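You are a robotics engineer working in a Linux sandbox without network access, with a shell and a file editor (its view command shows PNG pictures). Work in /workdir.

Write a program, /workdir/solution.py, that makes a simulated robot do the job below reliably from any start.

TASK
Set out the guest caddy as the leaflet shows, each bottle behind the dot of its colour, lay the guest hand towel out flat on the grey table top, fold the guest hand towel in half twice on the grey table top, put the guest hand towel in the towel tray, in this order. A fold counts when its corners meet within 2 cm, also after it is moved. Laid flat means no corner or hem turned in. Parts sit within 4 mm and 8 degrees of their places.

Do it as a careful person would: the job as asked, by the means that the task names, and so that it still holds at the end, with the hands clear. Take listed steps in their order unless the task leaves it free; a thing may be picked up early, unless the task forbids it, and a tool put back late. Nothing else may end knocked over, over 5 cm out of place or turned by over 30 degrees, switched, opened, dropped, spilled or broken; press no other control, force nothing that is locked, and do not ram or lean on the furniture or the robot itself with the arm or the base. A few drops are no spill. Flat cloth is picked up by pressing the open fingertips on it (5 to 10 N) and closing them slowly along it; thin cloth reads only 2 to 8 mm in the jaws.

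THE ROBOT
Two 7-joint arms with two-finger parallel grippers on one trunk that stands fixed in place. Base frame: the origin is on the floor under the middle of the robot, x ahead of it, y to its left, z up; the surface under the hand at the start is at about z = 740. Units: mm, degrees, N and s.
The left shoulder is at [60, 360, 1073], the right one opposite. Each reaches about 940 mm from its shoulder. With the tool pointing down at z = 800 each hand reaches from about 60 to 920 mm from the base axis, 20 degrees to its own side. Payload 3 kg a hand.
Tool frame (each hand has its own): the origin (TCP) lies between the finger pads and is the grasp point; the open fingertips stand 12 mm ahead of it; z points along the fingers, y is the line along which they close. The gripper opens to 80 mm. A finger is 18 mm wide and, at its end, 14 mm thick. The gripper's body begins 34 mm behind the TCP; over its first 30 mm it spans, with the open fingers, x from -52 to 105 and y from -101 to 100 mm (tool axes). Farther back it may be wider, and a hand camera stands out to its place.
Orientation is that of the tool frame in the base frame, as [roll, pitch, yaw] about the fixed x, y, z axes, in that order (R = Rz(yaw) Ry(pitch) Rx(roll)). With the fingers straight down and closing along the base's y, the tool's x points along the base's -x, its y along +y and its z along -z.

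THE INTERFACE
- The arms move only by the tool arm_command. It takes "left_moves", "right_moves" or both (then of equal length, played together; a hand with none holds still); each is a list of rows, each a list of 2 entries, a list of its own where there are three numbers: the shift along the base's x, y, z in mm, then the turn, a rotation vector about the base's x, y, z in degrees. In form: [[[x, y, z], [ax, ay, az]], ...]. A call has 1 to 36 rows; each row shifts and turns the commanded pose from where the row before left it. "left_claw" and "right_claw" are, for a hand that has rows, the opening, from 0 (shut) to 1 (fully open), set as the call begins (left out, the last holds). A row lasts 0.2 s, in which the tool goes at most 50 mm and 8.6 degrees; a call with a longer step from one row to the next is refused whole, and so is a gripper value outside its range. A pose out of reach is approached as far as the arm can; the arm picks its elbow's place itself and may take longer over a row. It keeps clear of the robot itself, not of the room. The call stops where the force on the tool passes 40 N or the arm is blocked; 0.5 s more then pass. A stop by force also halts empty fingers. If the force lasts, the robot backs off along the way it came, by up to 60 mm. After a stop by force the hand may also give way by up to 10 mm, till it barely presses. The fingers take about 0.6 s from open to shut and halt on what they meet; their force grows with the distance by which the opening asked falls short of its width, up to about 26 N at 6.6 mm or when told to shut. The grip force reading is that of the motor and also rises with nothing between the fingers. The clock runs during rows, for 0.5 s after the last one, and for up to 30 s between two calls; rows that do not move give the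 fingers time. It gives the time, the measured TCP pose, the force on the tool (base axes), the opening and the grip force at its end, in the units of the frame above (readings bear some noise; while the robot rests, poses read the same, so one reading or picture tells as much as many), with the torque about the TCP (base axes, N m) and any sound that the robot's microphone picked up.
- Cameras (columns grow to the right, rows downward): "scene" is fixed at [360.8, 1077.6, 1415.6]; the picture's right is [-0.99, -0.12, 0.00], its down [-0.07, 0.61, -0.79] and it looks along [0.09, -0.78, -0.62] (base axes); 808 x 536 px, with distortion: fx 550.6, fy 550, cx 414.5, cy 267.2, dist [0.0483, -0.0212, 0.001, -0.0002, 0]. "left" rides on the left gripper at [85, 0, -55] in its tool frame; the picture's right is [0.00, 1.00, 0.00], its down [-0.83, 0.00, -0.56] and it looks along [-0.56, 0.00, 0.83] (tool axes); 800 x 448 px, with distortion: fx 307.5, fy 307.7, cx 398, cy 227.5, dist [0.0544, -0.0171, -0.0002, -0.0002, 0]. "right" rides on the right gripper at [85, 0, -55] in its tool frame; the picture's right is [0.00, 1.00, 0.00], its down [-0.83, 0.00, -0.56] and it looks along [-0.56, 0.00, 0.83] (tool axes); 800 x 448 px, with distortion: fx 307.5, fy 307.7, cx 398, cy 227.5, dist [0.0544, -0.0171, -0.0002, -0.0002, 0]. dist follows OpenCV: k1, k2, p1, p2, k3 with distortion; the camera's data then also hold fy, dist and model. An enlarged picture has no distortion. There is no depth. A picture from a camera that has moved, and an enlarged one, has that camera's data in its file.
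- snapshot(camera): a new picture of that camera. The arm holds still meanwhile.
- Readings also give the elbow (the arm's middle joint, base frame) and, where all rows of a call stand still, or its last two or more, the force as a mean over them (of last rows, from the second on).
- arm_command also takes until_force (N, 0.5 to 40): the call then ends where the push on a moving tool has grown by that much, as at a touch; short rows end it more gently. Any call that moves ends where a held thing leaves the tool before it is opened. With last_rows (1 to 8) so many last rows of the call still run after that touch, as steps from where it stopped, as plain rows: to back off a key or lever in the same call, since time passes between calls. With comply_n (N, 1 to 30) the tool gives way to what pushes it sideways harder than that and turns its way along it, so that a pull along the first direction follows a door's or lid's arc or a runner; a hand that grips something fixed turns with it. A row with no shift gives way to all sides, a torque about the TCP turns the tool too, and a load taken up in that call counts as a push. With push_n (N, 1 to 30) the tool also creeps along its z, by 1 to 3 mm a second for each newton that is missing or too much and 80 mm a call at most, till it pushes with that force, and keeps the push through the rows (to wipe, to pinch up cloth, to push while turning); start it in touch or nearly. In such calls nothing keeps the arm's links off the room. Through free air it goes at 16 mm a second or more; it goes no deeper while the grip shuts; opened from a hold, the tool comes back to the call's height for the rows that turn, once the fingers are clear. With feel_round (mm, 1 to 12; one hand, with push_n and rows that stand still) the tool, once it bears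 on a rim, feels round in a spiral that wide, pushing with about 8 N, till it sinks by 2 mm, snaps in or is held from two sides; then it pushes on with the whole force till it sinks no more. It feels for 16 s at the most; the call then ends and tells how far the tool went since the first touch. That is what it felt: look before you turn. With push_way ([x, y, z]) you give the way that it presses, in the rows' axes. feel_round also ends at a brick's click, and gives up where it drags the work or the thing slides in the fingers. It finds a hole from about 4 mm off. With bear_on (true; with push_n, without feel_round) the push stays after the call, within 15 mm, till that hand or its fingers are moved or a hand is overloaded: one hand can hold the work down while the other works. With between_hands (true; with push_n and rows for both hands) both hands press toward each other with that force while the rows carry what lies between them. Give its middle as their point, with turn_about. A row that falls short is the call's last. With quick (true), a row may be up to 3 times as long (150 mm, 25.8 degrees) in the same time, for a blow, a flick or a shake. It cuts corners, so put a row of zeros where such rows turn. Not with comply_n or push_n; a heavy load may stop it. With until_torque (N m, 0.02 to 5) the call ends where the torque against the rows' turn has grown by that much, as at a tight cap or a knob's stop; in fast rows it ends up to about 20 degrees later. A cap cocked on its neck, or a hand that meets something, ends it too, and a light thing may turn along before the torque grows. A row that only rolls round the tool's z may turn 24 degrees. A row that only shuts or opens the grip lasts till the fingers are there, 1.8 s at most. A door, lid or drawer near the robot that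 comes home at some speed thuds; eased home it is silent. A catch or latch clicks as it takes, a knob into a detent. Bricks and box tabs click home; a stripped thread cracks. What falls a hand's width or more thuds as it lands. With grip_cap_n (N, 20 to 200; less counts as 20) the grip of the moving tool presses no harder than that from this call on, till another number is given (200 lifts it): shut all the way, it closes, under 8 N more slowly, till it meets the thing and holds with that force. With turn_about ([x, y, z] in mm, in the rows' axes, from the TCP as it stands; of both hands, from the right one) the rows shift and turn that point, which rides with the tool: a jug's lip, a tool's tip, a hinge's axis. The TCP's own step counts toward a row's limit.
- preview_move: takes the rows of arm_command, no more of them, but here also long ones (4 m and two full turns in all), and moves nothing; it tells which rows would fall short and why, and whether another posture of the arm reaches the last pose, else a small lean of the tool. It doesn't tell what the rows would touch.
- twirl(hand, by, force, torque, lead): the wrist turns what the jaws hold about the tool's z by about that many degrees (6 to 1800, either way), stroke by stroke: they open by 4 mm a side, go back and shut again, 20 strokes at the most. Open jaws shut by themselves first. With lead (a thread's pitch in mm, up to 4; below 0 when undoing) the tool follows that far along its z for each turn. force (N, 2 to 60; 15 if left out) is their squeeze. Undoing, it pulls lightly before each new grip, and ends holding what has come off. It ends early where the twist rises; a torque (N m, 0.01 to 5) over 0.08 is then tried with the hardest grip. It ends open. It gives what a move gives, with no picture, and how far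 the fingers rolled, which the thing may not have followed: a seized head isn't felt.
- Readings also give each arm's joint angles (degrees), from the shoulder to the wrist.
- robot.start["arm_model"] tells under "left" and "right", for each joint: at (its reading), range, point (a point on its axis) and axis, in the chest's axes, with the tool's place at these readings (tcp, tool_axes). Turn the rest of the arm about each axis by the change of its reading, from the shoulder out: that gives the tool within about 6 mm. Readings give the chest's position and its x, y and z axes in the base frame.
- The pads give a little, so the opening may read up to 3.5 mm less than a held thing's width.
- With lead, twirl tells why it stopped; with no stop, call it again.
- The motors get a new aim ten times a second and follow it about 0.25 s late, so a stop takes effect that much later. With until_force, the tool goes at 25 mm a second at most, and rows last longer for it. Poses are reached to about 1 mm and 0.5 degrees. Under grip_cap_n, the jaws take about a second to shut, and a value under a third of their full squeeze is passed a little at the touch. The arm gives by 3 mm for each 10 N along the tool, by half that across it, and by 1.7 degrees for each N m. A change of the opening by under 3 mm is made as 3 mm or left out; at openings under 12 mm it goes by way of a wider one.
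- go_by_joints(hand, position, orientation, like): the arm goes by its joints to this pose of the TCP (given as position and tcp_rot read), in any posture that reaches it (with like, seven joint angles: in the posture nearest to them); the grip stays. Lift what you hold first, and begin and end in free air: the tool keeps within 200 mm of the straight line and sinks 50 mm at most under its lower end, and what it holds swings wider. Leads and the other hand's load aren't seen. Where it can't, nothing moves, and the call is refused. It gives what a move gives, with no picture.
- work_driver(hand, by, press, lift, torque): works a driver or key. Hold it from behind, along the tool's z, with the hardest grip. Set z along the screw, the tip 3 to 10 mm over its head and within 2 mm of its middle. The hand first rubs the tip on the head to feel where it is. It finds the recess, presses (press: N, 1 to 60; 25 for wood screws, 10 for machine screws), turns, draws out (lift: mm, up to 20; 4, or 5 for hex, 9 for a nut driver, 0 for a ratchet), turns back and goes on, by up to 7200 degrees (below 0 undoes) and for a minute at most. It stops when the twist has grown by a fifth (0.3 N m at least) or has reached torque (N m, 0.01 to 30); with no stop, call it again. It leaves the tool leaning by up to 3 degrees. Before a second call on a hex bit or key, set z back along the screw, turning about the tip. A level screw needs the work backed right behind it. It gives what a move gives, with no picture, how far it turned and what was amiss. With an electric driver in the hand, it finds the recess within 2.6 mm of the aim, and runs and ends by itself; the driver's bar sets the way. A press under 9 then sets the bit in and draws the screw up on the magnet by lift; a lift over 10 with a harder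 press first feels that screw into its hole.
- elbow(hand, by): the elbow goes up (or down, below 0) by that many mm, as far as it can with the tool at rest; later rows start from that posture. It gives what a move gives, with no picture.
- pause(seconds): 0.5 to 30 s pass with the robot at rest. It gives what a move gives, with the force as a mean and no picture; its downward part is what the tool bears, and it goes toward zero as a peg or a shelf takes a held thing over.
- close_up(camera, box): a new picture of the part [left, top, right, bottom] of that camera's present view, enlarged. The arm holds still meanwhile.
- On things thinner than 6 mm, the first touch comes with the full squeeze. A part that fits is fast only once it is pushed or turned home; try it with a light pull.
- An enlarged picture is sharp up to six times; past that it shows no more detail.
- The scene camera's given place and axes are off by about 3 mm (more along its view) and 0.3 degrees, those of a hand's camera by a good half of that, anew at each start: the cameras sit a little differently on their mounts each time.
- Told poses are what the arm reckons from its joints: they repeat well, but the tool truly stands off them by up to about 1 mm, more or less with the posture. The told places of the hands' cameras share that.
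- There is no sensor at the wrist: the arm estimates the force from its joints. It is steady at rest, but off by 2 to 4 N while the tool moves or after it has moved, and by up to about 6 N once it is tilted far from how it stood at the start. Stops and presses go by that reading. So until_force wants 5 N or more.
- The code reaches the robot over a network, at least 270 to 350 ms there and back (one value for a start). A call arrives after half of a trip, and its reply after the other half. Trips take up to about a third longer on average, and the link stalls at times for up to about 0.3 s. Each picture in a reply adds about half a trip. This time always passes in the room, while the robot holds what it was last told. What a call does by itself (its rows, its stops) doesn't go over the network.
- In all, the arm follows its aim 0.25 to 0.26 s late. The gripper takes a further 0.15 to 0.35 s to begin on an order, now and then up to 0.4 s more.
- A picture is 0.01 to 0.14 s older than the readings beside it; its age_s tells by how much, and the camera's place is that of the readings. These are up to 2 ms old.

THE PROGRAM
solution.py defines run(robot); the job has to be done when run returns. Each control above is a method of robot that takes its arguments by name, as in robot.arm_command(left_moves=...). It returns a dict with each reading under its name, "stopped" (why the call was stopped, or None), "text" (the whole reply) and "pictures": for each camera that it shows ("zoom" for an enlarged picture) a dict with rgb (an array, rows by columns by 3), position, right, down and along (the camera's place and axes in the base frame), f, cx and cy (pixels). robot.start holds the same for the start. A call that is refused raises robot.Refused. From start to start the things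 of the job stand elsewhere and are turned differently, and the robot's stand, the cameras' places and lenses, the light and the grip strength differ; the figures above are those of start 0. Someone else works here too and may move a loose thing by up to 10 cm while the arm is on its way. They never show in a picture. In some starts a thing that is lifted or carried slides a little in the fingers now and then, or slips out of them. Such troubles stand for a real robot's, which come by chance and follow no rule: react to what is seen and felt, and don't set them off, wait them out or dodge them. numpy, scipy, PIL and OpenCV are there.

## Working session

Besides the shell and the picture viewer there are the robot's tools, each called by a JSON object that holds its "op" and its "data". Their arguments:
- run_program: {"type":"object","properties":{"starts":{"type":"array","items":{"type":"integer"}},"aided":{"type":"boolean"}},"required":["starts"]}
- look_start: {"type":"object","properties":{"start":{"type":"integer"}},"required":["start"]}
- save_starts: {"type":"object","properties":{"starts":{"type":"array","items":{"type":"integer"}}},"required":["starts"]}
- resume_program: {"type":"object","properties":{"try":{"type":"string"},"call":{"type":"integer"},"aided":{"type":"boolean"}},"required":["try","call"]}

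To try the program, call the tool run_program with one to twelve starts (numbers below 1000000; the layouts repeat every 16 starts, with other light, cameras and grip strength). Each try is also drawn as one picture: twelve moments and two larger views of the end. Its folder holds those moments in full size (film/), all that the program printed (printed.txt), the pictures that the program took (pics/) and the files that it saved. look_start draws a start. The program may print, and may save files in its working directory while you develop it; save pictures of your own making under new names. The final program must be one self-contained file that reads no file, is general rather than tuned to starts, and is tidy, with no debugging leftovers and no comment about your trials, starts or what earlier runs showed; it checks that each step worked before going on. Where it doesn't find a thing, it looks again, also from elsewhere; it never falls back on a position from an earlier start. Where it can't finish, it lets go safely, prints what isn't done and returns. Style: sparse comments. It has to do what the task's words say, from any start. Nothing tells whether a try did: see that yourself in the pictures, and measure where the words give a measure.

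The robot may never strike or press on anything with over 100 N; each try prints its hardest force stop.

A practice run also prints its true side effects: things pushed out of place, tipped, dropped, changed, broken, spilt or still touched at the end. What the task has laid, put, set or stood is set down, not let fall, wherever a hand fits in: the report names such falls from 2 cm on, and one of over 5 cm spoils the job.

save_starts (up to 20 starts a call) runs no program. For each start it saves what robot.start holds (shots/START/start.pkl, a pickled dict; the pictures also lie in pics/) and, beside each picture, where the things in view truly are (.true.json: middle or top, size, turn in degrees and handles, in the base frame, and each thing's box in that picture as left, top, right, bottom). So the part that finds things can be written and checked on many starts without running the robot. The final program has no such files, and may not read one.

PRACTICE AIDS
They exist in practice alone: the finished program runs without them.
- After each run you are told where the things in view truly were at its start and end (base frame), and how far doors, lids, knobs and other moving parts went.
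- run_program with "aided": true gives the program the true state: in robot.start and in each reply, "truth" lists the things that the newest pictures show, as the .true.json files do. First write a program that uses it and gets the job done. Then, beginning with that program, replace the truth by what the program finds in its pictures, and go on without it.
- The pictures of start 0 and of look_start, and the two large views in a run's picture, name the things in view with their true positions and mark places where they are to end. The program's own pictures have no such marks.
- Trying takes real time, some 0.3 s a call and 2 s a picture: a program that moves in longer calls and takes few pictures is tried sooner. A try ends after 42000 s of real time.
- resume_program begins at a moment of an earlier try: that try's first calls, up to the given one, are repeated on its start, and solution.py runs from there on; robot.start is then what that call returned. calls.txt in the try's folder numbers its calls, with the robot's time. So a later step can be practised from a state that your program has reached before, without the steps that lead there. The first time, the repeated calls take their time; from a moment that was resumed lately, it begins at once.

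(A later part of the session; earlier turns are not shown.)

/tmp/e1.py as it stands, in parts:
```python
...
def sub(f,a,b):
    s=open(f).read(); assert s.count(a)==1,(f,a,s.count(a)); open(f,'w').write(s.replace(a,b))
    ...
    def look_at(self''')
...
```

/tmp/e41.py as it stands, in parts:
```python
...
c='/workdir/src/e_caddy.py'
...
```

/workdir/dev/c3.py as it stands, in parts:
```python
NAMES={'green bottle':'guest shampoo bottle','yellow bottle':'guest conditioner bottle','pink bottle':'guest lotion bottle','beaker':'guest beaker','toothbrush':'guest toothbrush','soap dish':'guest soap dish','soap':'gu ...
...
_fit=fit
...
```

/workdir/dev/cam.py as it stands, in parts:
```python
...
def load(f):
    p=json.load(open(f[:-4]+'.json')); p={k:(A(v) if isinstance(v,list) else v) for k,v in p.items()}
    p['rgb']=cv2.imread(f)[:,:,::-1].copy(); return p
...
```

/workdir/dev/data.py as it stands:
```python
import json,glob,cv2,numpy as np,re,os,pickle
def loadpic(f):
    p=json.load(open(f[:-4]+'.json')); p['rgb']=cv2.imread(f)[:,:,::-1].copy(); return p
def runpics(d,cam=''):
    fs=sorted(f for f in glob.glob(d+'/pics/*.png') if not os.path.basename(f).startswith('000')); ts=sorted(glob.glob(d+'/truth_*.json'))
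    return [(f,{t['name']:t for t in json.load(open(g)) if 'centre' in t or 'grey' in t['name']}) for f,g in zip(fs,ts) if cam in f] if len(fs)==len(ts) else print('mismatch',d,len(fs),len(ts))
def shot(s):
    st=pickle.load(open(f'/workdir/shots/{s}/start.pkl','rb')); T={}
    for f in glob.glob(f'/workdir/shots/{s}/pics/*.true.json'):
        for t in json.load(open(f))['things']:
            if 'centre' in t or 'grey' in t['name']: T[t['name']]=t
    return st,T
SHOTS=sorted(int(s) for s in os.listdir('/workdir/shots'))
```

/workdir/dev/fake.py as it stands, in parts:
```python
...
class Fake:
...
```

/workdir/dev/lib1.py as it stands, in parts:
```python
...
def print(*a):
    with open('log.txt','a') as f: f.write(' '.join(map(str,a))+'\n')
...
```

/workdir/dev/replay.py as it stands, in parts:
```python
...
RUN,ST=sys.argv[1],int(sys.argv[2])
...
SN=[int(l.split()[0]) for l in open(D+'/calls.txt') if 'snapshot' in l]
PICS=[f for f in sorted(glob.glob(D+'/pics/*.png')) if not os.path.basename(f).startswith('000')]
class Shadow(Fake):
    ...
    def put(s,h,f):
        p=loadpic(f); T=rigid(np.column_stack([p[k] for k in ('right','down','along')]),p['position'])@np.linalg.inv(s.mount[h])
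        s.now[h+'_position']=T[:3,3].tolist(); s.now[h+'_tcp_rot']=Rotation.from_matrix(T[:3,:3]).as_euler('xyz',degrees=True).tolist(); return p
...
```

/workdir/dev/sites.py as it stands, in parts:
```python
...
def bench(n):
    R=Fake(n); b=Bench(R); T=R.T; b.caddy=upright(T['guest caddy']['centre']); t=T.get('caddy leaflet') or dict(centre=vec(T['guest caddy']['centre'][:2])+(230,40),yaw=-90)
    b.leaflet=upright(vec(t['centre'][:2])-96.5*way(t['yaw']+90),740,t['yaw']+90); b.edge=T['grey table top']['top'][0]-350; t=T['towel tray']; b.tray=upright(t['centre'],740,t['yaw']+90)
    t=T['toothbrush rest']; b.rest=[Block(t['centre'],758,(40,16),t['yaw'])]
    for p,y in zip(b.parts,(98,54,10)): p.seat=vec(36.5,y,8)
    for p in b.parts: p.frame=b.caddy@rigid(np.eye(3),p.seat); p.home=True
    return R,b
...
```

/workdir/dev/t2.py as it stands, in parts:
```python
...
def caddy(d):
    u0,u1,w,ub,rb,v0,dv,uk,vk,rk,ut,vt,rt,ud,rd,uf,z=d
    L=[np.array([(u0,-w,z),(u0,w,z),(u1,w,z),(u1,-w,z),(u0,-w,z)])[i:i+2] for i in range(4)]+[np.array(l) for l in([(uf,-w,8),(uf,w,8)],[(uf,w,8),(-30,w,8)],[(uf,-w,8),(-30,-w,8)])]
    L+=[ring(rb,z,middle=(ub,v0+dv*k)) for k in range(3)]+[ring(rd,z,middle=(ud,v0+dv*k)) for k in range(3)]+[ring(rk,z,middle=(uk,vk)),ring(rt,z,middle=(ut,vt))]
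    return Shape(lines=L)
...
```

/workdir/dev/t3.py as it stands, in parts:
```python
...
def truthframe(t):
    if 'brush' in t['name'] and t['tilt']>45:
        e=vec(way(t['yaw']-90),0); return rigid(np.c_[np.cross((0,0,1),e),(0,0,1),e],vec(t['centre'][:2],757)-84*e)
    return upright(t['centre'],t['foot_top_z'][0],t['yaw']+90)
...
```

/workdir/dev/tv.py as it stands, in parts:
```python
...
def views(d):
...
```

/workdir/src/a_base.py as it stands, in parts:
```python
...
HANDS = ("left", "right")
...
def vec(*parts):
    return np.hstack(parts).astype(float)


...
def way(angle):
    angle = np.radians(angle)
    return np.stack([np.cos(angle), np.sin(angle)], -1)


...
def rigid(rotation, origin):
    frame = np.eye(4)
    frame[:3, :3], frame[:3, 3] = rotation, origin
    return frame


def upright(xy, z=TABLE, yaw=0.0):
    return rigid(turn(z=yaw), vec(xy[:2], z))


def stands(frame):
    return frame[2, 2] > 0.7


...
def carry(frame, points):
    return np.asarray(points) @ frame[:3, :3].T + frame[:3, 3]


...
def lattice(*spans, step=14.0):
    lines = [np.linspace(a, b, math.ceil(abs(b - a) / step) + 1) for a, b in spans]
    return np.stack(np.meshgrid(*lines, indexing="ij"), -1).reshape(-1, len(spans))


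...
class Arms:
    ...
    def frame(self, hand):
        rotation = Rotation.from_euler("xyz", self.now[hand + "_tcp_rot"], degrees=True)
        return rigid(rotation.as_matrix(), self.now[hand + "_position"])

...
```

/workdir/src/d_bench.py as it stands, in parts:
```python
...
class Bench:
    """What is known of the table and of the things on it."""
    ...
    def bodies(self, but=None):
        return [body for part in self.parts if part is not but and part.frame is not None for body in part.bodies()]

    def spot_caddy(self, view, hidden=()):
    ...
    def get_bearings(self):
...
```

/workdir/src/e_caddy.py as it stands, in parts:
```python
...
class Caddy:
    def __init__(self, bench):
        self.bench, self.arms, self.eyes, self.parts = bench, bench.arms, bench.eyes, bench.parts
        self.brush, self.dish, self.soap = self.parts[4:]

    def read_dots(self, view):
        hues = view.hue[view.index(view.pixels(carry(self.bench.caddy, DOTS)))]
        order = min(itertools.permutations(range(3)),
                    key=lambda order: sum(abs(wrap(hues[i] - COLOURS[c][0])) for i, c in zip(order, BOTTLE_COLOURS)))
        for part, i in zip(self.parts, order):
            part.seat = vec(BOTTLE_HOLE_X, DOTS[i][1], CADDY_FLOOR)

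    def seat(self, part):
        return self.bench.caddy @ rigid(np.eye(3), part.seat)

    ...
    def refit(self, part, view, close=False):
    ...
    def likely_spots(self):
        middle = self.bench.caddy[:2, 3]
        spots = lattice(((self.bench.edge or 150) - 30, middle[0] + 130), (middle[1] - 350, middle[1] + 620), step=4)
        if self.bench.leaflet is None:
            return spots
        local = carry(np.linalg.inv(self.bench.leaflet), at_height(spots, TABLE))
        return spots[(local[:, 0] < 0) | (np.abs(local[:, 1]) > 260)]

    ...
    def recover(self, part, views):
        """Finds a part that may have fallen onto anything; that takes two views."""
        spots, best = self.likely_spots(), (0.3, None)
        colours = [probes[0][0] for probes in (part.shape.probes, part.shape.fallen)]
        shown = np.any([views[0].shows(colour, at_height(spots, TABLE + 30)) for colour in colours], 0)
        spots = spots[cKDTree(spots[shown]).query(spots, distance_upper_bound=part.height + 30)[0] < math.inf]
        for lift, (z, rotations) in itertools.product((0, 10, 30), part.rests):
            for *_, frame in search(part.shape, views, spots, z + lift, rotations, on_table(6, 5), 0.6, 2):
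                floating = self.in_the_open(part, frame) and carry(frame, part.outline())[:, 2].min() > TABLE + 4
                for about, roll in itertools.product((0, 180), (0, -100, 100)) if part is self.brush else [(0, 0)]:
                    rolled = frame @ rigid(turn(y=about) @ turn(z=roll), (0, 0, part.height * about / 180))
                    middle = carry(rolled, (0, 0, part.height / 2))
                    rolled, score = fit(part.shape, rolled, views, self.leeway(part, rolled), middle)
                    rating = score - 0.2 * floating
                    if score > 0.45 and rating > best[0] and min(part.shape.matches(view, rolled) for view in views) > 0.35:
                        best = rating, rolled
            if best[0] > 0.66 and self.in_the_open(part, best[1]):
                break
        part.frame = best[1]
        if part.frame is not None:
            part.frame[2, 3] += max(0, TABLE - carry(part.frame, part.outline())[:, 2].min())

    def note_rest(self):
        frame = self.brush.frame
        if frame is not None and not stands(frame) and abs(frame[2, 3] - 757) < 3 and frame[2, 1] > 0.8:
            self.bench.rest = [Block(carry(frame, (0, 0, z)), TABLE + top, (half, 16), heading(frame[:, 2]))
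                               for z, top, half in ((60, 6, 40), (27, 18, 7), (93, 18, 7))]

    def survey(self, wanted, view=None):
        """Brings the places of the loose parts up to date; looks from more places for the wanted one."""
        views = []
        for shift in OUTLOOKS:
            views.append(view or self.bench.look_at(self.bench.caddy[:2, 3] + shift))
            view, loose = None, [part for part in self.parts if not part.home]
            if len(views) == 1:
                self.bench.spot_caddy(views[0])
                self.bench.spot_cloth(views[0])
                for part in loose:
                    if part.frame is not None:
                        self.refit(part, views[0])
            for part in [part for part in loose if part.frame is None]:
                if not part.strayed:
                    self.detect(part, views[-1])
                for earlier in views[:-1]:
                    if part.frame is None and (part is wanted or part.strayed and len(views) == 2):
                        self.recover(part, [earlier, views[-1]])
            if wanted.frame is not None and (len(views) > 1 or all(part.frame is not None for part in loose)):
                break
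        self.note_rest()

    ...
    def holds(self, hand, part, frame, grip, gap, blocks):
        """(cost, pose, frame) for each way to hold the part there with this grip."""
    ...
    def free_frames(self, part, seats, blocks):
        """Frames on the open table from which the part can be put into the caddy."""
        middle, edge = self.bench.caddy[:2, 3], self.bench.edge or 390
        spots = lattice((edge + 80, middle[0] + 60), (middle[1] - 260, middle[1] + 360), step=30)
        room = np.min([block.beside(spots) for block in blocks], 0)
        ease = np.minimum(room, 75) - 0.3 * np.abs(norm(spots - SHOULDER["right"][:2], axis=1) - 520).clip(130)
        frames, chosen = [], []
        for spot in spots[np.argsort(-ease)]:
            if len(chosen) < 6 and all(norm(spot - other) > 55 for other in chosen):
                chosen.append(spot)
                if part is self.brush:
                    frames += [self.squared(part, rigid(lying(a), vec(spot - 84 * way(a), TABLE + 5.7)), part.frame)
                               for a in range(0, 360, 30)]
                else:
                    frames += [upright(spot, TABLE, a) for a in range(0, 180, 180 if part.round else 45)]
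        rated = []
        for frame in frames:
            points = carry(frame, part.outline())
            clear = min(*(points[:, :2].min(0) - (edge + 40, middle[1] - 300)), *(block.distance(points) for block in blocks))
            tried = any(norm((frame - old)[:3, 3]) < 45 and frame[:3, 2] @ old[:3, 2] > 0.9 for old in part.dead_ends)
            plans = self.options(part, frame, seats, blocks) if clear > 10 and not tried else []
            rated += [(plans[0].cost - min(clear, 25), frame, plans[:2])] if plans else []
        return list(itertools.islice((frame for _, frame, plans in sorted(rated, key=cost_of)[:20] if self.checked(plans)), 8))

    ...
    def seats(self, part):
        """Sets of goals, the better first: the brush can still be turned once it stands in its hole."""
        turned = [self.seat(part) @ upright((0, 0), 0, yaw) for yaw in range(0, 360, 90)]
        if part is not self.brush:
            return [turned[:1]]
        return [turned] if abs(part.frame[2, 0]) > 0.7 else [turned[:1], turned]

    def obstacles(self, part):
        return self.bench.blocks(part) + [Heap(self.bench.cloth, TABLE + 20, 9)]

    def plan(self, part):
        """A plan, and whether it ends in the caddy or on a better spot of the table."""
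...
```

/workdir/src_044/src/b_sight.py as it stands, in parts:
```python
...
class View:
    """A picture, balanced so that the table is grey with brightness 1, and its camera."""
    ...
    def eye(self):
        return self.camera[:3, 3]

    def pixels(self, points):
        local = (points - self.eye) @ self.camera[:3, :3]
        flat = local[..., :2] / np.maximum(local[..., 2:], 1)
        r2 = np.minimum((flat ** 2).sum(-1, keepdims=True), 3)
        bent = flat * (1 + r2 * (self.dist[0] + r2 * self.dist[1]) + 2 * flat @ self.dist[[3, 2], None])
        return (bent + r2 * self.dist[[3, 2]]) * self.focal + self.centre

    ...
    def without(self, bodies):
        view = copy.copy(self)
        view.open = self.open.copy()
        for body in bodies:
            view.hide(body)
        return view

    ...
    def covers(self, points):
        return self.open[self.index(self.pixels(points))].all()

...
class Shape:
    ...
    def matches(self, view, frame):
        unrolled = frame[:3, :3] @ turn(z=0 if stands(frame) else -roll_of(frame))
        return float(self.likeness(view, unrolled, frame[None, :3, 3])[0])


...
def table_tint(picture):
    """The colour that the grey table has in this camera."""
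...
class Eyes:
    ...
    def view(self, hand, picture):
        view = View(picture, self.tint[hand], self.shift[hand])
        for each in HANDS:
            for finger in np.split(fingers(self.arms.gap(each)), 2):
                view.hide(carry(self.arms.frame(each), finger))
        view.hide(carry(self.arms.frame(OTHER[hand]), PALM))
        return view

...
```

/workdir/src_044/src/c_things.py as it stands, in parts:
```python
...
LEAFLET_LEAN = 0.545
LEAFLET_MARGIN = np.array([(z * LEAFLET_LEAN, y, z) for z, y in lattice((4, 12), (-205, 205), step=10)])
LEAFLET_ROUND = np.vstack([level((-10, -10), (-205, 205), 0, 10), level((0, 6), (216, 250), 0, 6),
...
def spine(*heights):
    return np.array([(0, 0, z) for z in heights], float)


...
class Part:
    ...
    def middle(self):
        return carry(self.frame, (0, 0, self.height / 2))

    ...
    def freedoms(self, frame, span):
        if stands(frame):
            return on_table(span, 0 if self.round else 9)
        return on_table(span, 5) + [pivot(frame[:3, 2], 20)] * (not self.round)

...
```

View /workdir/dev/a.png

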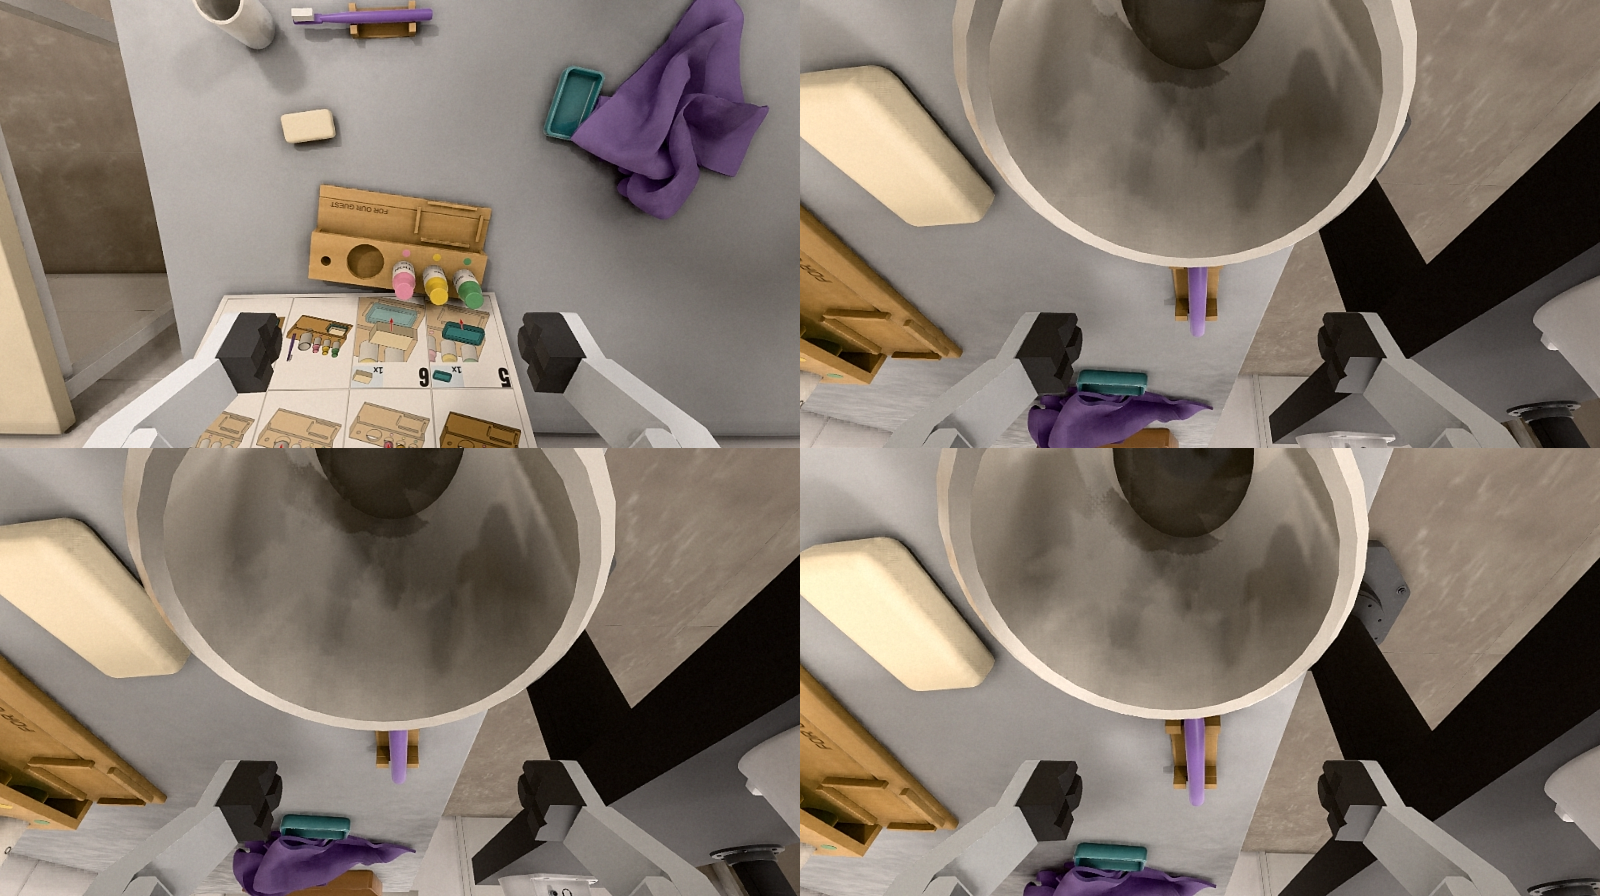

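```bash
cd /workdir; cat dev/replay.py | head -60; cat dev/mk.sh; cat dev/c3.py | head -60
```

```text
# shadow replay: kinematic arms, recorded pictures
import sys
RUN,ST=sys.argv[1],int(sys.argv[2])
exec(open('/workdir/dev/fake.py').read().split("if __name__")[0])
np.set_printoptions(suppress=True,precision=1,linewidth=200)
D=f'/workdir/runs/{RUN}_start{ST}'; RC=np.column_stack([(0,1,0),(-.829,0,-.559),(-.559,0,.829)])
SN=[int(l.split()[0]) for l in open(D+'/calls.txt') if 'snapshot' in l]
PICS=[f for f in sorted(glob.glob(D+'/pics/*.png')) if not os.path.basename(f).startswith('000')]
class Shadow(Fake):
    def __init__(s):
        s.now={}; s.t=0; s.F={}; s.held={}; s.k=0; s.n=0; s.cur=None; pics={}
        s.start=shot(ST)[0]; s.now={k:v for k,v in s.start.items() if k!='pictures'}
        s.mount={h:np.linalg.inv(s.frame(h))@View(s.start['pictures'][h]).camera for h in HANDS}; print(s.mount['right'])
    def put(s,h,f):
        p=loadpic(f); T=rigid(np.column_stack([p[k] for k in ('right','down','along')]),p['position'])@np.linalg.inv(s.mount[h])
        s.now[h+'_position']=T[:3,3].tolist(); s.now[h+'_tcp_rot']=Rotation.from_matrix(T[:3,:3]).as_euler('xyz',degrees=True).tolist(); return p
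    def arm_command(s,**k):
        r=Fake.arm_command(s,**k)
        for h in HANDS:
            if k.get(h+'_claw')==0 and s.cur: r[h+'_finger_gap']=s.cur.width
        return r
    def snapshot(s,camera):
        f=PICS[s.k]; s.n=SN[s.k]; s.k+=1; assert camera in f,(camera,f); old=vec(s.now[camera+'_position']); p=s.put(camera,f)
        if norm(old-s.now[camera+'_position'])>15: print('   diverged',s.n,old,s.now[camera+'_position'])
        g=f'{D}/truth_{s.n:03d}.json'; s.truth={t['name']:t for t in json.load(open(g)) if 'centre' in t} if os.path.exists(g) else {}
        return {'pictures':{camera:p}}
R=Shadow(); b=Bench(R); R.parts=b.parts; c=Caddy(b)
_pi=Caddy.put_in
def put_in(s,p): R.cur=p; return _pi(s,p)
Caddy.put_in=put_in
_sc=Bench.spot_caddy; SC=[]; _fit=fit
def fit(*a): r=_fit(*a); SC.append(round(r[1],2)); return r
def spot_caddy(s,*a,**k):
    SC.clear(); r=_sc(s,*a,**k); t=getattr(R,'truth',{}).get('guest caddy')
    if t: print(R.n,'caddy',r,s.caddy[:2,3]-t['centre'][:2],round(heading(s.caddy[:,0]),1),SC)
    return r
Bench.spot_caddy=spot_caddy
if __name__=='__main__':
    v=b.get_bearings(); c.read_dots(v); print(b.eyes.shift); print(c.set_out(v))
#!/bin/bash
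cd /workdir; fs=""; for f in "$@"; do fs="$fs dev/$f.py"; done; cat src/*.py dev/dbg.py dev/c3.py $fs > solution.py; python -m py_compile solution.py && wc -l solution.py
NAMES={'green bottle':'guest shampoo bottle','yellow bottle':'guest conditioner bottle','pink bottle':'guest lotion bottle','beaker':'guest beaker','toothbrush':'guest toothbrush','soap dish':'guest soap dish','soap':'guest soap'}
SPY=None
def short(a):
    if isinstance(a,Part): return a.name
    if isinstance(a,Plan): return f'Plan({a.cost:.0f} {a.hand} {a.pick.round()} {a.place.round()})'
    if isinstance(a,np.ndarray) and a.shape==(4,4): return f'F{a[:3,3]}{Rotation.from_matrix(a[:3,:3]).as_euler("xyz",degrees=True)}'
    if isinstance(a,(View,Shape)): return '.'
    if isinstance(a,(list,tuple)): return '['+' '.join(map(short,a[:4]))+']'
    if isinstance(a,(float,np.floating)): return f'{a:.2f}'
    return str(a)
def tr(n):
    t=SPY.truth.get(NAMES.get(n,n)); return t and f"T{t['centre'][:2]} z{t['foot_top_z'][0]} tilt{t['tilt']} yaw{t['yaw']}"+('' if NAMES.get(n,n) in SPY.seen else '?')
LAST=[]
_fit=fit
def fit(*a,**k):
    r=_fit(*a,**k); LAST.append(round(r[1],2)); return r
def trace(cls,name,extra=lambda s,*a:'',args=True):
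    f=getattr(cls,name)
    def g(s,*a,**k):
        n=len(LAST); t0=time.process_time(); r=f(s,*a,**k); dt=time.process_time()-t0
        log(SPY.n,SPY.t,name,*(short(x) for x in a if args or isinstance(x,Part)),'->',short(r),LAST[n:][:5] or '',extra(s,*a),f'cpu{dt:.0f}' if dt>2 else ''); return r
    setattr(cls,name,g)
def err(s,p,*a):
    t=SPY.truth.get(NAMES[p.name]); return 'None '+str(tr(p.name)) if p.frame is None or not t else f'err{p.middle()-t["centre"]}'
def trace_caddy():
    trace(Caddy,'detect',err); trace(Caddy,'recover',err); trace(Caddy,'carrying_height',args=False); trace(Caddy,'see_brush_in_hole',lambda s,*a:tr('toothbrush')); trace(Caddy,'plan'); trace(Caddy,'pick',lambda s,p,pl:f'gap {s.arms.gap(pl.hand)} {tr(p.name)}',False)
    trace(Caddy,'gauge',lambda s,p,h,held,v:f'from {short(held)} gap {s.arms.gap(h)} {tr(p.name)}',False); trace(Caddy,'gauge_brush',args=False); trace(Caddy,'lower',args=False)
    trace(Caddy,'is_home',lambda s,p,v:f'{tr(p.name)} seat{s.seat(p)[:2,3]} caddy{s.bench.caddy[:2,3]} {tr("guest caddy")}'); trace(Caddy,'set_down',args=False); trace(Caddy,'set_out')
    trace(Bench,'get_bearings',lambda s:f'{short(s.caddy)} {short(s.leaflet)} {short(s.tray)} {s.edge}')
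    f=Caddy.refit
    def refit(s,p,v,**k):
        r=f(s,p,v,**k)
        if not r or v.eye[2]<1100: log(SPY.n,'  refit',p.name,r,LAST[-1],err(s,p))
        return r
    Caddy.refit=refit
    f2=Bench.spot_caddy
    def sc(s,*a):
        n=len(LAST); r=f2(s,*a); t=SPY.truth.get('guest caddy')
        if len(LAST)>n+1 or LAST[-1]<.6: log(SPY.n,'  spot_caddy',r,LAST[n:],t and s.caddy is not None and s.caddy[:2,3]-t['centre'][:2])
        return r
    Bench.spot_caddy=sc
```

```bash
cd /workdir/dev; sed -n 1,60p fake.py; cat > /tmp/b258.py <<'E'
import sys,os
os.chdir('/workdir/dev')
exec(open('/workdir/dev/fake.py').read().split("if __name__")[0])
np.set_printoptions(suppress=True,precision=1,linewidth=200)
E
```

```text
# kinematic stand-in: catches Python errors and shows the plans
import sys,copy; sys.path.insert(0,'/workdir/dev')
from data import *
for f in sorted(glob.glob('/workdir/src/*.py')): exec(compile(open(f).read(),f,'exec'))
np.set_printoptions(suppress=True,precision=0,linewidth=200)
from layouts import things
NAMES={'green bottle':'guest shampoo bottle','yellow bottle':'guest conditioner bottle','pink bottle':'guest lotion bottle','beaker':'guest beaker','toothbrush':'guest toothbrush','soap dish':'guest soap dish','soap':'guest soap'}
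def truthframe(t):
    if 'brush' in t['name'] and t['tilt']>45:
        e=vec(way(t['yaw']-90),0); return rigid(lying(t['yaw']-90),vec(t['centre'][:2],757)-84*e)
    return upright(t['centre'],t['foot_top_z'][0],t['yaw']+90)
class Fake:
    class Refused(Exception): pass
    def __init__(s,n):
        s.start=shot(n)[0]; s.now={k:v for k,v in s.start.items() if k!='pictures'}; s.T={}; s.t=0; s.F={}; s.held={}
        for k in range(n%16,48,16): s.T.update(things(k))
    def frame(s,h): return rigid(Rotation.from_euler('xyz',s.now[h+'_tcp_rot'],degrees=True).as_matrix(),s.now[h+'_position'])
    def arm_command(s,**k):
        s.now=dict(s.now,stopped=None)
        for h in HANDS:
            if h+'_moves' not in k: continue
            F=s.frame(h); assert 0<len(k[h+'_moves'])<=36; s.t+=1+.2*len(k[h+'_moves'])
            if h+'_claw' in k:
                assert 0<=k[h+'_claw']<=1; s.now[h+'_finger_gap']=80*k[h+'_claw']; s.held.pop(h,None)
                if k[h+'_claw']==0:
                    s.now[h+'_finger_gap']=11
                    for p in s.parts:
                        if p.name in s.F and p.block(s.F[p.name]).distance(F[None,:3,3])<22 and p is s.cur: s.held[h]=p,np.linalg.inv(F)@s.F[p.name]; s.now[h+'_finger_gap']=p.width
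            for d,r in k[h+'_moves']:
                assert norm(d)<=50 and norm(r)<=8.6,(d,r); F=rigid(turn(*r)@F[:3,:3],F[:3,3]+d)
            s.now[h+'_position']=F[:3,3].tolist(); s.now[h+'_tcp_rot']=Rotation.from_matrix(F[:3,:3]).as_euler('xyz',degrees=True).tolist()
            if h in s.held:
                G=F@s.held[h][1]; G[2,3]=max(G[2,3],745.7 if G[2,2]<.7 else 740); s.F[s.held[h][0].name]=G
        return s.now
    def go_by_joints(s,**k): return s.now
    def preview_move(s,**k): return {'text':'every row is in reach'}
    def snapshot(s,camera):
        p=dict(s.start['pictures'][camera]); F0=rigid(Rotation.from_euler('xyz',s.start[camera+'_tcp_rot'],degrees=True).as_matrix(),s.start[camera+'_position']); M=s.frame(camera)@np.linalg.inv(F0)
        p['position']=carry(M,p['position'])
        for a in('right','down','along'): p[a]=M[:3,:3]@p[a]
        return {'pictures':{camera:p}}
if __name__=='__main__':
  _fit,_search=fit,search
  for n in map(int,sys.argv[1:]):
    fit,search=_fit,_search
    R=Fake(n); b=Bench(R); R.parts=b.parts; T=R.T; R.F={p.name:truthframe(T[NAMES[p.name]]) for p in b.parts if NAMES[p.name] in T}
    for h in 'right','left': b.spot_cloth(b.eyes.first[h]); cl=b.cloth if h=='right' else np.vstack([cl,b.cloth])
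    b.cloth=cl; b.spot_cloth=lambda v:0
    def fit(shape,F,views,fr,about=None):
        for p in b.parts:
            if p.shape is shape: return R.F[p.name],.8
        return F,.8
    def search(shape,views,spots,z,rots,fr,least=0,tries=0):
        if shape is CADDY: return [(.8,1,upright(T['guest caddy']['centre']))]
        if shape is LEAFLET: t=T.get('caddy leaflet'); return [(.8,1,upright(vec(t['centre'][:2])-96.5*way(t['yaw']+90),740,t['yaw']+90))] if t else []
        if shape is TABLE_EDGE: return [(.8,1,upright((T['grey table top']['top'][0]-350,0)))]
        if shape is TRAY: t=T['towel tray']; return [(.8,1,upright(t['centre'],740,t['yaw']+90))]
        return [(.8,1,R.F[p.name]) for p in b.parts if p.shape is shape and p.name in R.F]
    Shape.matches=lambda *a:1; fit_brush=lambda v,f,a:(f,.5)
    c=Caddy(b); f=c.plan; [setattr(p,'seat',vec(36.5,y,8)) for p,y in zip(b.parts,(98,54,10))]
```

```bash
cd /workdir/dev; cat >> /tmp/b258.py <<'E'
R=Fake(2); b=Bench(R); R.parts=b.parts; c=Caddy(b)
T={t['name']:t for t in json.load(open('/workdir/runs/045_start258/truth_178.json'))}
for p in b.parts: p.frame=truthframe(T[NAMES[p.name]])
b.caddy=upright(T['guest caddy']['centre'],740,T['guest caddy']['yaw']+90); b.edge=338
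b.leaflet=upright(vec(857,-412)-96.5*way(3),740,3)
for p in b.parts[:3]: p.home=True
c.note_rest()
p=b.parts[3]; blocks=c.obstacles(p); seats=c.seats(p)[0]
print('seat',seats[0][:3,3],'leaflet',b.leaflet[:2,3])
for hand,(extra,grip) in itertools.product(['right'],p.grips):
    picks=c.holds(hand,p,p.frame,grip,p.spread,blocks); pl=c.holds(hand,p,seats[0],grip,p.width+9,blocks)
    print(round(extra),len(picks),len(pl),min([x[0] for x in picks],default=None),min([x[0] for x in pl],default=None))
print(c.plan(p))
# from the picture
pic=loadpic('/workdir/runs/045_start258/pics/194_right.png'); v=View(pic,table_tint(pic))
print(c.refit(p,v),p.frame)
E
python /tmp/b258.py
```

```text
seat [ 708.7 -401.8  748. ] leaflet [ 760.6 -417.1]
19 15 5 2.4000000000000004 2.4000000000000004
14 16 7 1.8 1.8
10 21 6 1.2000000000000002 1.2000000000000002
5 21 5 0.6 0.6000000000000001
0 21 5 0.0 0.0
5 21 5 0.6 1.8157905500425944
10 21 5 1.2000000000000002 16.39337488483058
14 17 4 1.8 35.712003528236394
19 16 2 2.4000000000000004 52.60001127776535
30 0 0 None None
50 0 0 None None
30 0 0 None None
50 0 2 None 31.675554475054042
30 18 0 3.35 None
50 17 1 3.35 82.4871121898052
30 17 0 3.8000000000000003 None
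50 17 1 3.8000000000000003 85.53386893303187
(Plan(cost=np.float64(0.7599999999999993), hand='right', pick=array([ 405., -535.,  810.,   35.,    0.,    0.]), place=array([ 708.7, -401.8,  818. ,   37. ,    0. ,    0. ]), start=array([[   0.6,    0.8,    0. ,  405. ],
       [  -0.8,    0.6,    0. , -535. ],
       [   0. ,    0. ,    1. ,  740. ],
       [   0. ,    0. ,    0. ,    1. ]]), goal=array([[   0.8,   -0.6,    0. ,  708.7],
       [   0.6,    0.8,    0. , -401.8],
       [   0. ,    0. ,    1. ,  748. ],
       [   0. ,    0. ,    0. ,    1. ]])), True)
False None
```

```bash
cd /workdir/dev; ls /workdir/shots | wc -l; cat data.py; ls /workdir/runs/045_start258/pics | head -12
```

```text
55
import json,glob,cv2,numpy as np,re,os,pickle
def loadpic(f):
    p=json.load(open(f[:-4]+'.json')); p['rgb']=cv2.imread(f)[:,:,::-1].copy(); return p
def runpics(d,cam=''):
    fs=sorted(f for f in glob.glob(d+'/pics/*.png') if not os.path.basename(f).startswith('000')); ts=sorted(glob.glob(d+'/truth_*.json'))
    return [(f,{t['name']:t for t in json.load(open(g)) if 'centre' in t or 'grey' in t['name']}) for f,g in zip(fs,ts) if cam in f] if len(fs)==len(ts) else print('mismatch',d,len(fs),len(ts))
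def shot(s):
    st=pickle.load(open(f'/workdir/shots/{s}/start.pkl','rb')); T={}
    for f in glob.glob(f'/workdir/shots/{s}/pics/*.true.json'):
        for t in json.load(open(f))['things']:
            if 'centre' in t or 'grey' in t['name']: T[t['name']]=t
    return st,T
SHOTS=sorted(int(s) for s in os.listdir('/workdir/shots'))
000_left.json
000_left.png
000_right.json
000_right.png
000_scene.json
000_scene.png
005_right.json
005_right.png
007_right.json
007_right.png
008_left.json
008_left.png
```

```bash
cd /workdir/dev; sed -i 's|s.start=shot(ST)\[0\]; s.now|s.start=startof(); s.now|' replay.py; python - <<'E'
s=open('/workdir/dev/replay.py').read()
s=s.replace("class Shadow(Fake):","""def startof():
    if ST in SHOTS: return shot(ST)[0]
    st=dict(shot(ST%16)[0]); old=st['pictures']; st['pictures']={h:loadpic(f'{D}/pics/000_{h}.png') for h in HANDS}
    for h in HANDS:
        F=rigid(Rotation.from_euler('xyz',st[h+'_tcp_rot'],degrees=True).as_matrix(),st[h+'_position'])
        T=View(st['pictures'][h]).camera@np.linalg.inv(np.linalg.inv(F)@View(old[h]).camera)
        st[h+'_position']=T[:3,3].tolist(); st[h+'_tcp_rot']=Rotation.from_matrix(T[:3,:3]).as_euler('xyz',degrees=True).tolist()
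    return st
class Shadow(Fake):""")
s=s.replace("s.now={k:v for k,v in s.start.items() if k!='pictures'}\n","s.now={k:v for k,v in s.start.items() if k!='pictures'}\n")
open('/workdir/dev/replay.py','w').write(s)
E
cat > /tmp/r258.py <<'E'
import sys,os
os.chdir('/workdir/dev'); sys.argv=['x','045','258']
exec(open('/workdir/dev/replay.py').read().split("if __name__=='__main__':\n    v=")[0])
Fake.pause=lambda s,**k:s.now
v=b.get_bearings(); c.read_dots(v); c.survey(b.parts[0],v)
for p in b.parts: print(p.name,None if p.frame is None else (p.middle(),p.frame[:3,2]))
# later views
for n in (191,194):
  for f in PICS:
    if f'/{n}_' in f:
        print(f); 
for k,f in enumerate(PICS[:32]):
    pic=loadpic(f)
    if pic['position'][2]>1100 and 'right' in f:
        R.put('right',f); vw=b.eyes.view('right',pic); p=b.parts[3]
        fr,sc=_fit(p.shape,upright((405,-535)),[vw],p.freedoms(np.eye(4),8)); print(f[-13:],SN[k],np.round(pic['position']),round(sc,2),round(p.shape.matches(vw,fr),2),fr[:3,3])
        if SN[k] in (106,131,133,161): 
            q=copy.copy(p)
E
python /tmp/r258.py
```

```text
[[ -0.   -0.8  -0.6  85.5]
 [  1.   -0.   -0.    0.1]
 [  0.   -0.6   0.8 -55.4]
 [  0.    0.    0.    1. ]]
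6 caddy True [-2.  -0.8] 0.1 [0.72]
7 caddy True [-2.  -0.8] 0.1 [0.72]
green bottle (array([ 454.3, -272.4,  786. ]), array([0., 0., 1.]))
yellow bottle (array([ 501.7, -357.1,  786. ]), array([0., 0., 1.]))
pink bottle (array([ 625.4, -190.4,  786. ]), array([0., 0., 1.]))
beaker (array([ 403. , -535.8,  782.5]), array([0., 0., 1.]))
toothbrush (array([ 397.5, -397.2,  757. ]), array([ 0., -1.,  0.]))
soap dish (array([ 496.6, -125.7,  748. ]), array([0., 0., 1.]))
soap (array([ 521.7, -475.5,  751. ]), array([0., 0., 1.]))
/workdir/runs/045_start258/pics/191_right.png
/workdir/runs/045_start258/pics/194_right.png
005_right.png 4 [ 388. -211. 1189.] 0.73 1.0 [ 403.2 -535.4  740. ]
007_right.png 6 [ 508. -361. 1190.] 0.79 0.77 [ 403.  -535.8  740. ]
044_right.png 35 [ 509. -361. 1190.] 0.77 0.77 [ 403.1 -535.6  740. ]
129_right.png 104 [ 507. -360. 1190.] 0.79 0.85 [ 403.  -535.3  740. ]
131_right.png 106 [ 499. -542. 1174.] 0.0 0.0 [ 405. -535.  740.]
160_right.png 131 [ 552. -351. 1189.] 0.75 0.4 [ 402.6 -535.5  740. ]
162_right.png 133 [ 498. -542. 1173.] 0.0 0.0 [ 405. -535.  740.]
194_right.png 161 [ 551. -352. 1190.] 0.73 0.44 [ 402.7 -535.6  740. ]
208_right.png 175 [ 551. -352. 1190.] 0.73 0.44 [ 402.7 -535.5  740. ]
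214_right.png 180 [ 551. -352. 1191.] 0.73 0.44 [ 402.7 -535.3  740. ]
216_right.png 182 [ 498. -542. 1174.] 0.0 0.0 [ 405. -535.  740.]
219_right.png 184 [ 498. -162. 1174.] 0.0 0.0 [ 405. -535.  740.]
222_right.png 186 [ 431. -352. 1189.] 0.8 0.92 [ 402.9 -535.5  740. ]
```

```bash
cd /workdir/dev; python - <<'E'
s=open('/tmp/r258.py').read().split("# later views")[0]
s+='''
def V(n):
    f=[f for f in PICS if f'/{n:03d}_' in f][0]; R.put('right',f); return b.eyes.view('right',loadpic(f))
v1,v2=V(160),V(162); b.spot_caddy(v1); p=b.parts[3]
for q in b.parts[:2]: q.home=True; q.frame=c.seat(q)
print(c.refit(p,v1))
import time; t=time.time(); c.recover(p,[v1,v2]); print(time.time()-t,p.frame, p.middle())
for vw in (v1,v2,V(194),V(208)): print(_fit(p.shape,p.frame,[vw],p.freedoms(p.frame,8),p.middle())[1],p.shape.matches(vw,p.frame))
ims=[]
for n,vw in ((160,v1),(162,v2)):
    im=cv2.imread(f'{D}/pics/{n}_right.png')
    for x in vw.pixels(carry(p.frame,p.shape.bodies[0])): cv2.circle(im,tuple(np.int32(x)),1,(0,0,255),-1)
    ims.append(im)
cv2.imwrite('/workdir/dev/a.png',np.hstack(ims))
'''
open('/tmp/r258b.py','w').write(s)
E
python /tmp/r258b.py | tail -12
```

```text
soap dish (array([ 496.6, -125.7,  748. ]), array([0., 0., 1.]))
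soap (array([ 521.7, -475.5,  751. ]), array([0., 0., 1.]))
7 caddy True [40.9  7.9] -8.1 [0.2, 0.67, 0.28, 0.28]
False
8.220282316207886 [[  -1.     0.     0.2  747. ]
 [   0.2    0.1    1.  -493.4]
 [  -0.     1.    -0.1  796.1]
 [   0.     0.     0.     1. ]] [ 754.8 -451.7  794. ]
0.5976868123589845 1.0
0.4218830933551815 0.7083333333333333
0.5649053276511885 1.0
0.5861850693506236 0.9166666666666666
```

View /workdir/dev/a.png

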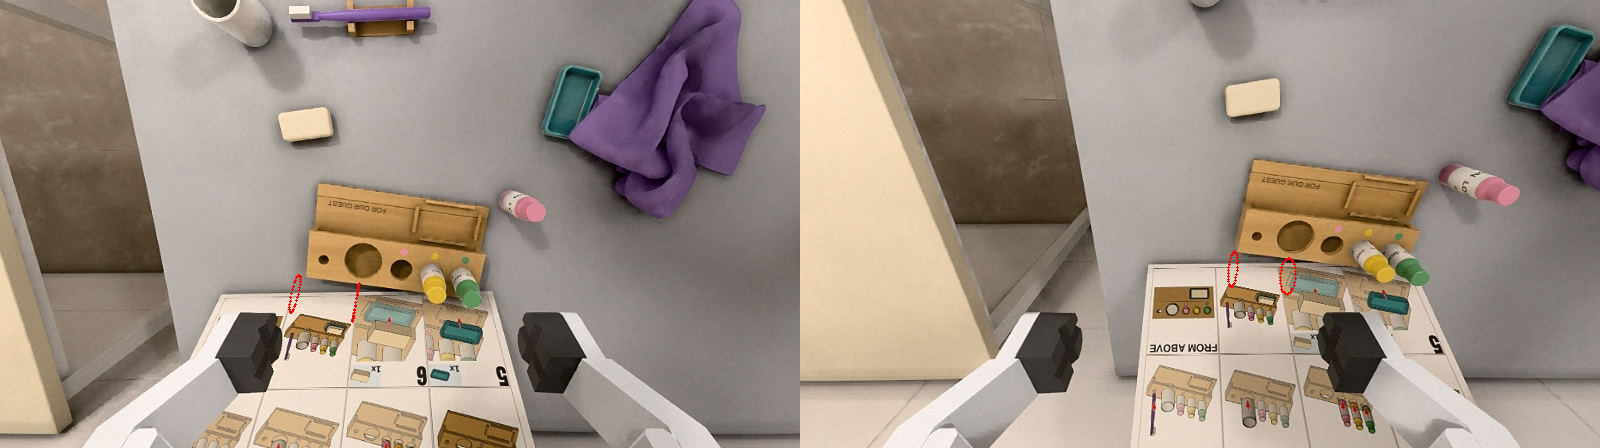

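```bash
cd /workdir; cp -r src src_045; python - <<'E'
exec(open('/tmp/e1.py').read().split("g='/workdir")[0])
e='/workdir/src/e_caddy.py'; c='/workdir/src/c_things.py'
sub(e,'''        self.brush, self.dish, self.soap = self.parts[4:]

    def read_dots(self, view):
''','''        self.brush, self.dish, self.soap = self.parts[4:]
        self.middle = bench.caddy[:2, 3].copy()

    def read_dots(self, view):
''')
sub(e,'''        middle = self.bench.caddy[:2, 3]
        spots = lattice(((self.bench.edge or 150) - 30, middle[0] + 130), (middle[1] - 350, middle[1] + 620), step=4)
''','''        x, y = self.middle
        spots = lattice((self.bench.edge - 30, x + 130), (y - 350, y + 620), step=4)
''')
sub(e,'''            views.append(view or self.bench.look_at(self.bench.caddy[:2, 3] + shift))
''','''            views.append(view or self.bench.look_at(self.middle + shift))
''')
sub(e,'''                    if part.frame is not None:
                        self.refit(part, views[0])
''','''                    if part.frame is not None and views[0].covers(carry(part.frame, spine(0, part.height))):
                        self.refit(part, views[0])
''')
sub(e,'''        spots, best = self.likely_spots(), (0.3, None)
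''','''        spots, best = self.likely_spots(), (0.3, None)
        printed = [] if self.bench.leaflet is None else [carry(self.bench.leaflet, LEAFLET_FACE)]
        plain = [view.without(printed) for view in views]
''')
sub(e,'''                    if score > 0.45 and rating > best[0] and min(part.shape.matches(view, rolled) for view in views) > 0.35:
                        best = rating, rolled
''','''                    likeness = min(part.shape.matches(view, rolled) for view in (views if stands(rolled) else plain))
                    if score > 0.45 and rating > best[0] and likeness > 0.35:
                        best = rating, rolled
''')
sub(c,'''LEAFLET_MARGIN =''','''LEAFLET_FACE = np.array([(z * LEAFLET_LEAN, y, z) for z in (0, 260) for y in (-210, 210)])
LEAFLET_MARGIN =''')
sub(e,"middle, edge = self.bench.caddy[:2, 3], self.bench.edge or 390","middle, edge = self.middle, self.bench.edge")
E
cat src/h_main.py src/f_outline.py
```

```text
# ---------------------------------------------------------------- the job

def do_job(bench, undone):
    caddy = Caddy(bench)
    view = bench.get_bearings()
    caddy.read_dots(view)
    towel = Towel(bench)
    undone["caddy"] = caddy.set_out(view)
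    for _ in range(2):
        if caddy.under_cloth():
            towel.draw_aside()
            undone["caddy"] = caddy.set_out()
    undone["towel"] = [] if towel.put_away() else ["its corners meeting within 2 cm"]
    undone["caddy"] = ["the last check"]
    caddy.look_over()
    undone["caddy"] = caddy.set_out()


def run(robot):
    bench = Bench(robot)
    undone = {"caddy": [part.name for part in bench.parts], "towel": ["folding it and putting it in the tray"]}
    try:
        do_job(bench, undone)
    except Exception as reason:
        print("Stopped:", reason)
    bench.clear_hands()
    print("\n".join(f"Not done, {job}: {', '.join(what)}" for job, what in undone.items() if what) or "Done.")


# ---------------------------------------------------------------- the towel's outline

WIDTH, LENGTH, LAYER = 297.0, 411.0, 6.0
Corner = namedtuple("Corner", "at inward angle doubt step")


def line_through(points):
    """The middle, direction and scatter of points along a line."""
    middle = points.mean(0)
    _, spread, axis = np.linalg.svd(points - middle, full_matrices=False)
    return middle, axis[0] * np.sign(axis[0] @ (points[-1] - points[0]) + 1e-9), spread[1] / math.sqrt(len(points))


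def crossing(a, u, b, v):
    return a + u * ((b - a) @ left_of(v)) / (u @ left_of(v) + 1e-9)


def hem_between(first, second):
    return [Corner(end, way(heading(second - first) + turn), 90.0, 0.0, 0) for end, turn in ((first, 45), (second, 135))]


class Outline:
    """The rim of the towel on the table, anticlockwise in steps of 2 mm, where it lies so many layers deep."""

    def __init__(self, view, layers=1):
        self.points, self.seen, self.area, self.corners = np.zeros((0, 2)), np.zeros(0, bool), 0.0, []
        mask = cv2.morphologyEx(np.uint8(view.mask("purple")) & view.open, cv2.MORPH_CLOSE, np.ones((3, 3)))
        bulk = cv2.morphologyEx(mask, cv2.MORPH_OPEN, np.ones((15, 15)))
        _, pieces = cv2.connectedComponents(mask)
        spots = view.onto(np.argwhere(bulk[::4, ::4])[:, ::-1] * 4, TABLE) if bulk[::4, ::4].any() else np.zeros((0, 2))
        near = pieces[::4, ::4][bulk[::4, ::4] > 0][(np.abs(spots - (560, 50)) < (440, 700)).all(1)]
        if len(near) < 40:
            return
        large = cv2.resize(np.float32(pieces == np.bincount(near).argmax()), None, fx=3, fy=3)
        rims = cv2.findContours(np.uint8(large > 0.5), cv2.RETR_EXTERNAL, cv2.CHAIN_APPROX_NONE)[0]
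        pixels = (max(rims, key=len)[:, 0] - 1) / 3
        high, low = view.onto(pixels, TABLE + LAYER * layers), view.onto(pixels, TABLE + 1)
        sense = np.sign(cv2.contourArea(np.float32(high), True))
        inward = sense * left_of(np.roll(high, -12, 0) - np.roll(high, 12, 0))
        points = np.where(((view.eye[:2] - high) * inward).sum(1, keepdims=True) < 0, low, high)[::int(sense)]
        points = np.mean([np.roll(points, k, 0) for k in range(-3, 4)], 0)
        run = np.cumsum(norm(points - np.roll(points, 1, 0), axis=1))
        at = np.arange(0, run[-1], 2.0)
        self.points = np.column_stack([np.interp(at, run, c) for c in points.T])
        seen = cv2.erode(view.open, np.ones((7, 7)))[view.index(pixels)][::int(sense)]
        self.seen = np.interp(at, run, seen) > 0.99
        self.area = cv2.contourArea(np.float32(self.points)) / (WIDTH * LENGTH)
        self.find_corners()

    def find_corners(self):
        """A corner of the towel is square and sharp, between straight hems; a fold seldom is all that."""
        points = self.points
        before, after = unit(points - np.roll(points, 10, 0)), unit(np.roll(points, -10, 0) - points)
        bend = np.degrees(np.arctan2((left_of(before) * after).sum(1), (before * after).sum(1)))
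        for i in np.flatnonzero((bend > 45) & (bend >= np.max([np.roll(bend, k) for k in range(-10, 11)], 0))):
            arms = [points.take(i + np.arange(*span), 0, mode="wrap") for span in ((-17, -2), (3, 18))]
            if self.seen.take(i + np.arange(-9, 10), mode="wrap").all():
                (a, u, first), (b, v, second) = map(line_through, arms)
                angle, tip = 180 - wrap(heading(v) - heading(u), 90), crossing(a, u, b, v)
                blunt = norm(points.take(i + np.arange(-4, 5), 0, mode="wrap") - tip, axis=1).min()
                doubt = abs(angle - 88) / 15 + blunt / 3 + (first + second) / 1.5
                self.corners.append(Corner(tip if blunt < 6 else points[i], unit(v - u), angle, doubt, i))

    def plain_spot(self, step):
        middle, along, _ = line_through(self.points.take(step + np.arange(-12, 13), 0, mode="wrap"))
        return Corner(middle, left_of(along), 180.0, 3.5, step % len(self.points))

    def hems(self):
        """(doubt, first end, second end) for stretches of the rim that may be a short hem, likeliest first."""
        pairs, found = list(itertools.permutations(self.corners, 2)), []
        for corner in self.corners:
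            pairs += [(corner, self.plain_spot(corner.step + 140)), (self.plain_spot(corner.step - 140), corner)]
        for a, b in pairs:
            chord, rim = norm(a.at - b.at), 2 * ((b.step - a.step) % len(self.points))
            if 190 < chord < 420:
                misfit = min(abs(rim - WIDTH), abs(rim - LENGTH) + 30) / 20 + (rim - chord) / 40
                found.append((a.doubt + b.doubt + misfit, a, b))
        return sorted(found, key=lambda hem: hem[0])

    @property
    def middle(self):
        return (self.points.min(0) + self.points.max(0)) / 2

    def inside(self, xy):
        return cv2.pointPolygonTest(np.float32(self.points), tuple(xy), True)

    def square_corner(self, xy, yaw, within):
        """Where the outermost layers near xy end, for a corner that points toward yaw; None if it isn't in view."""
        near = np.flatnonzero(norm(self.points - xy, axis=1) < within)
        if not len(near):
            return None
        tip = near[np.argmax(self.points[near] @ way(yaw))]
        steps = tip + np.arange(-14, 15)
        rim, normals = self.points.take(steps, 0, mode="wrap"), way(yaw + vec(-45, 45))
        corner = (rim @ normals.T).max(0) @ normals
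        good = self.seen.take(steps[7:-7], mode="wrap").all() and norm(corner - self.points[tip]) < 19
        return corner if good else None

    def quad(self, ahead=0.0):
        """Looking that way, the corners at the far right, far left, near left and near right; None if it has no four."""
        yaws = wrap(cv2.minAreaRect(np.float32(self.points))[2], ahead, 90) + vec(-45, 45, 135, 225)
        corners = [self.square_corner(self.middle, yaw, LENGTH) for yaw in yaws]
        return None if any(corner is None for corner in corners) else np.array(corners)

    def end_corners(self, ahead):
        """The right and the left end of a short hem that lies that way, if one does."""
        for _ in range(2):
            ends = [self.square_corner(self.middle, ahead + side, LENGTH) for side in (-45, 45)]
            if any(end is None for end in ends):
                return None
            ahead = heading(ends[1] - ends[0]) - 90
        return ends if abs(norm(ends[1] - ends[0]) - WIDTH) < 35 else None

    def is_rectangle(self, depth, width, slack, ahead=0.0):
        quad = self.quad(ahead)
        if quad is None:
            return False
        lengths = norm(quad - np.roll(quad, 1, 0), axis=1)
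        filled = self.area * WIDTH * LENGTH / cv2.contourArea(np.float32(quad))
        return np.abs(lengths - [depth, width] * 2).max() < slack and abs(filled - 1) < 0.07


def top_corner(view, near, normals, layers):
    """The corner of the uppermost layer: going outward along either normal, it ends at the first dark line."""
    steps, ends = np.arange(-70.0, 36.0), vec(-25, -25)
    for k in (0, 1, 0, 1):
        beside = ends[1 - k] - np.arange(7, 24, 2)
        spots = near + steps[:, None, None] * normals[k] + beside[:, None] * normals[1 - k]
        pixels = np.float32(view.pixels(at_height(spots, TABLE + LAYER * layers)))
        profile = np.log(cv2.remap(np.float32(view.image[..., 0]), pixels, None, cv2.INTER_LINEAR).clip(0.02))
        dark = np.flatnonzero(np.median(profile[:-4] - profile[4:], 1) > 0.14)
        if not len(dark):
            return None
        ends[k] = steps[dark[0] + 3]
    return near + ends @ normals
```

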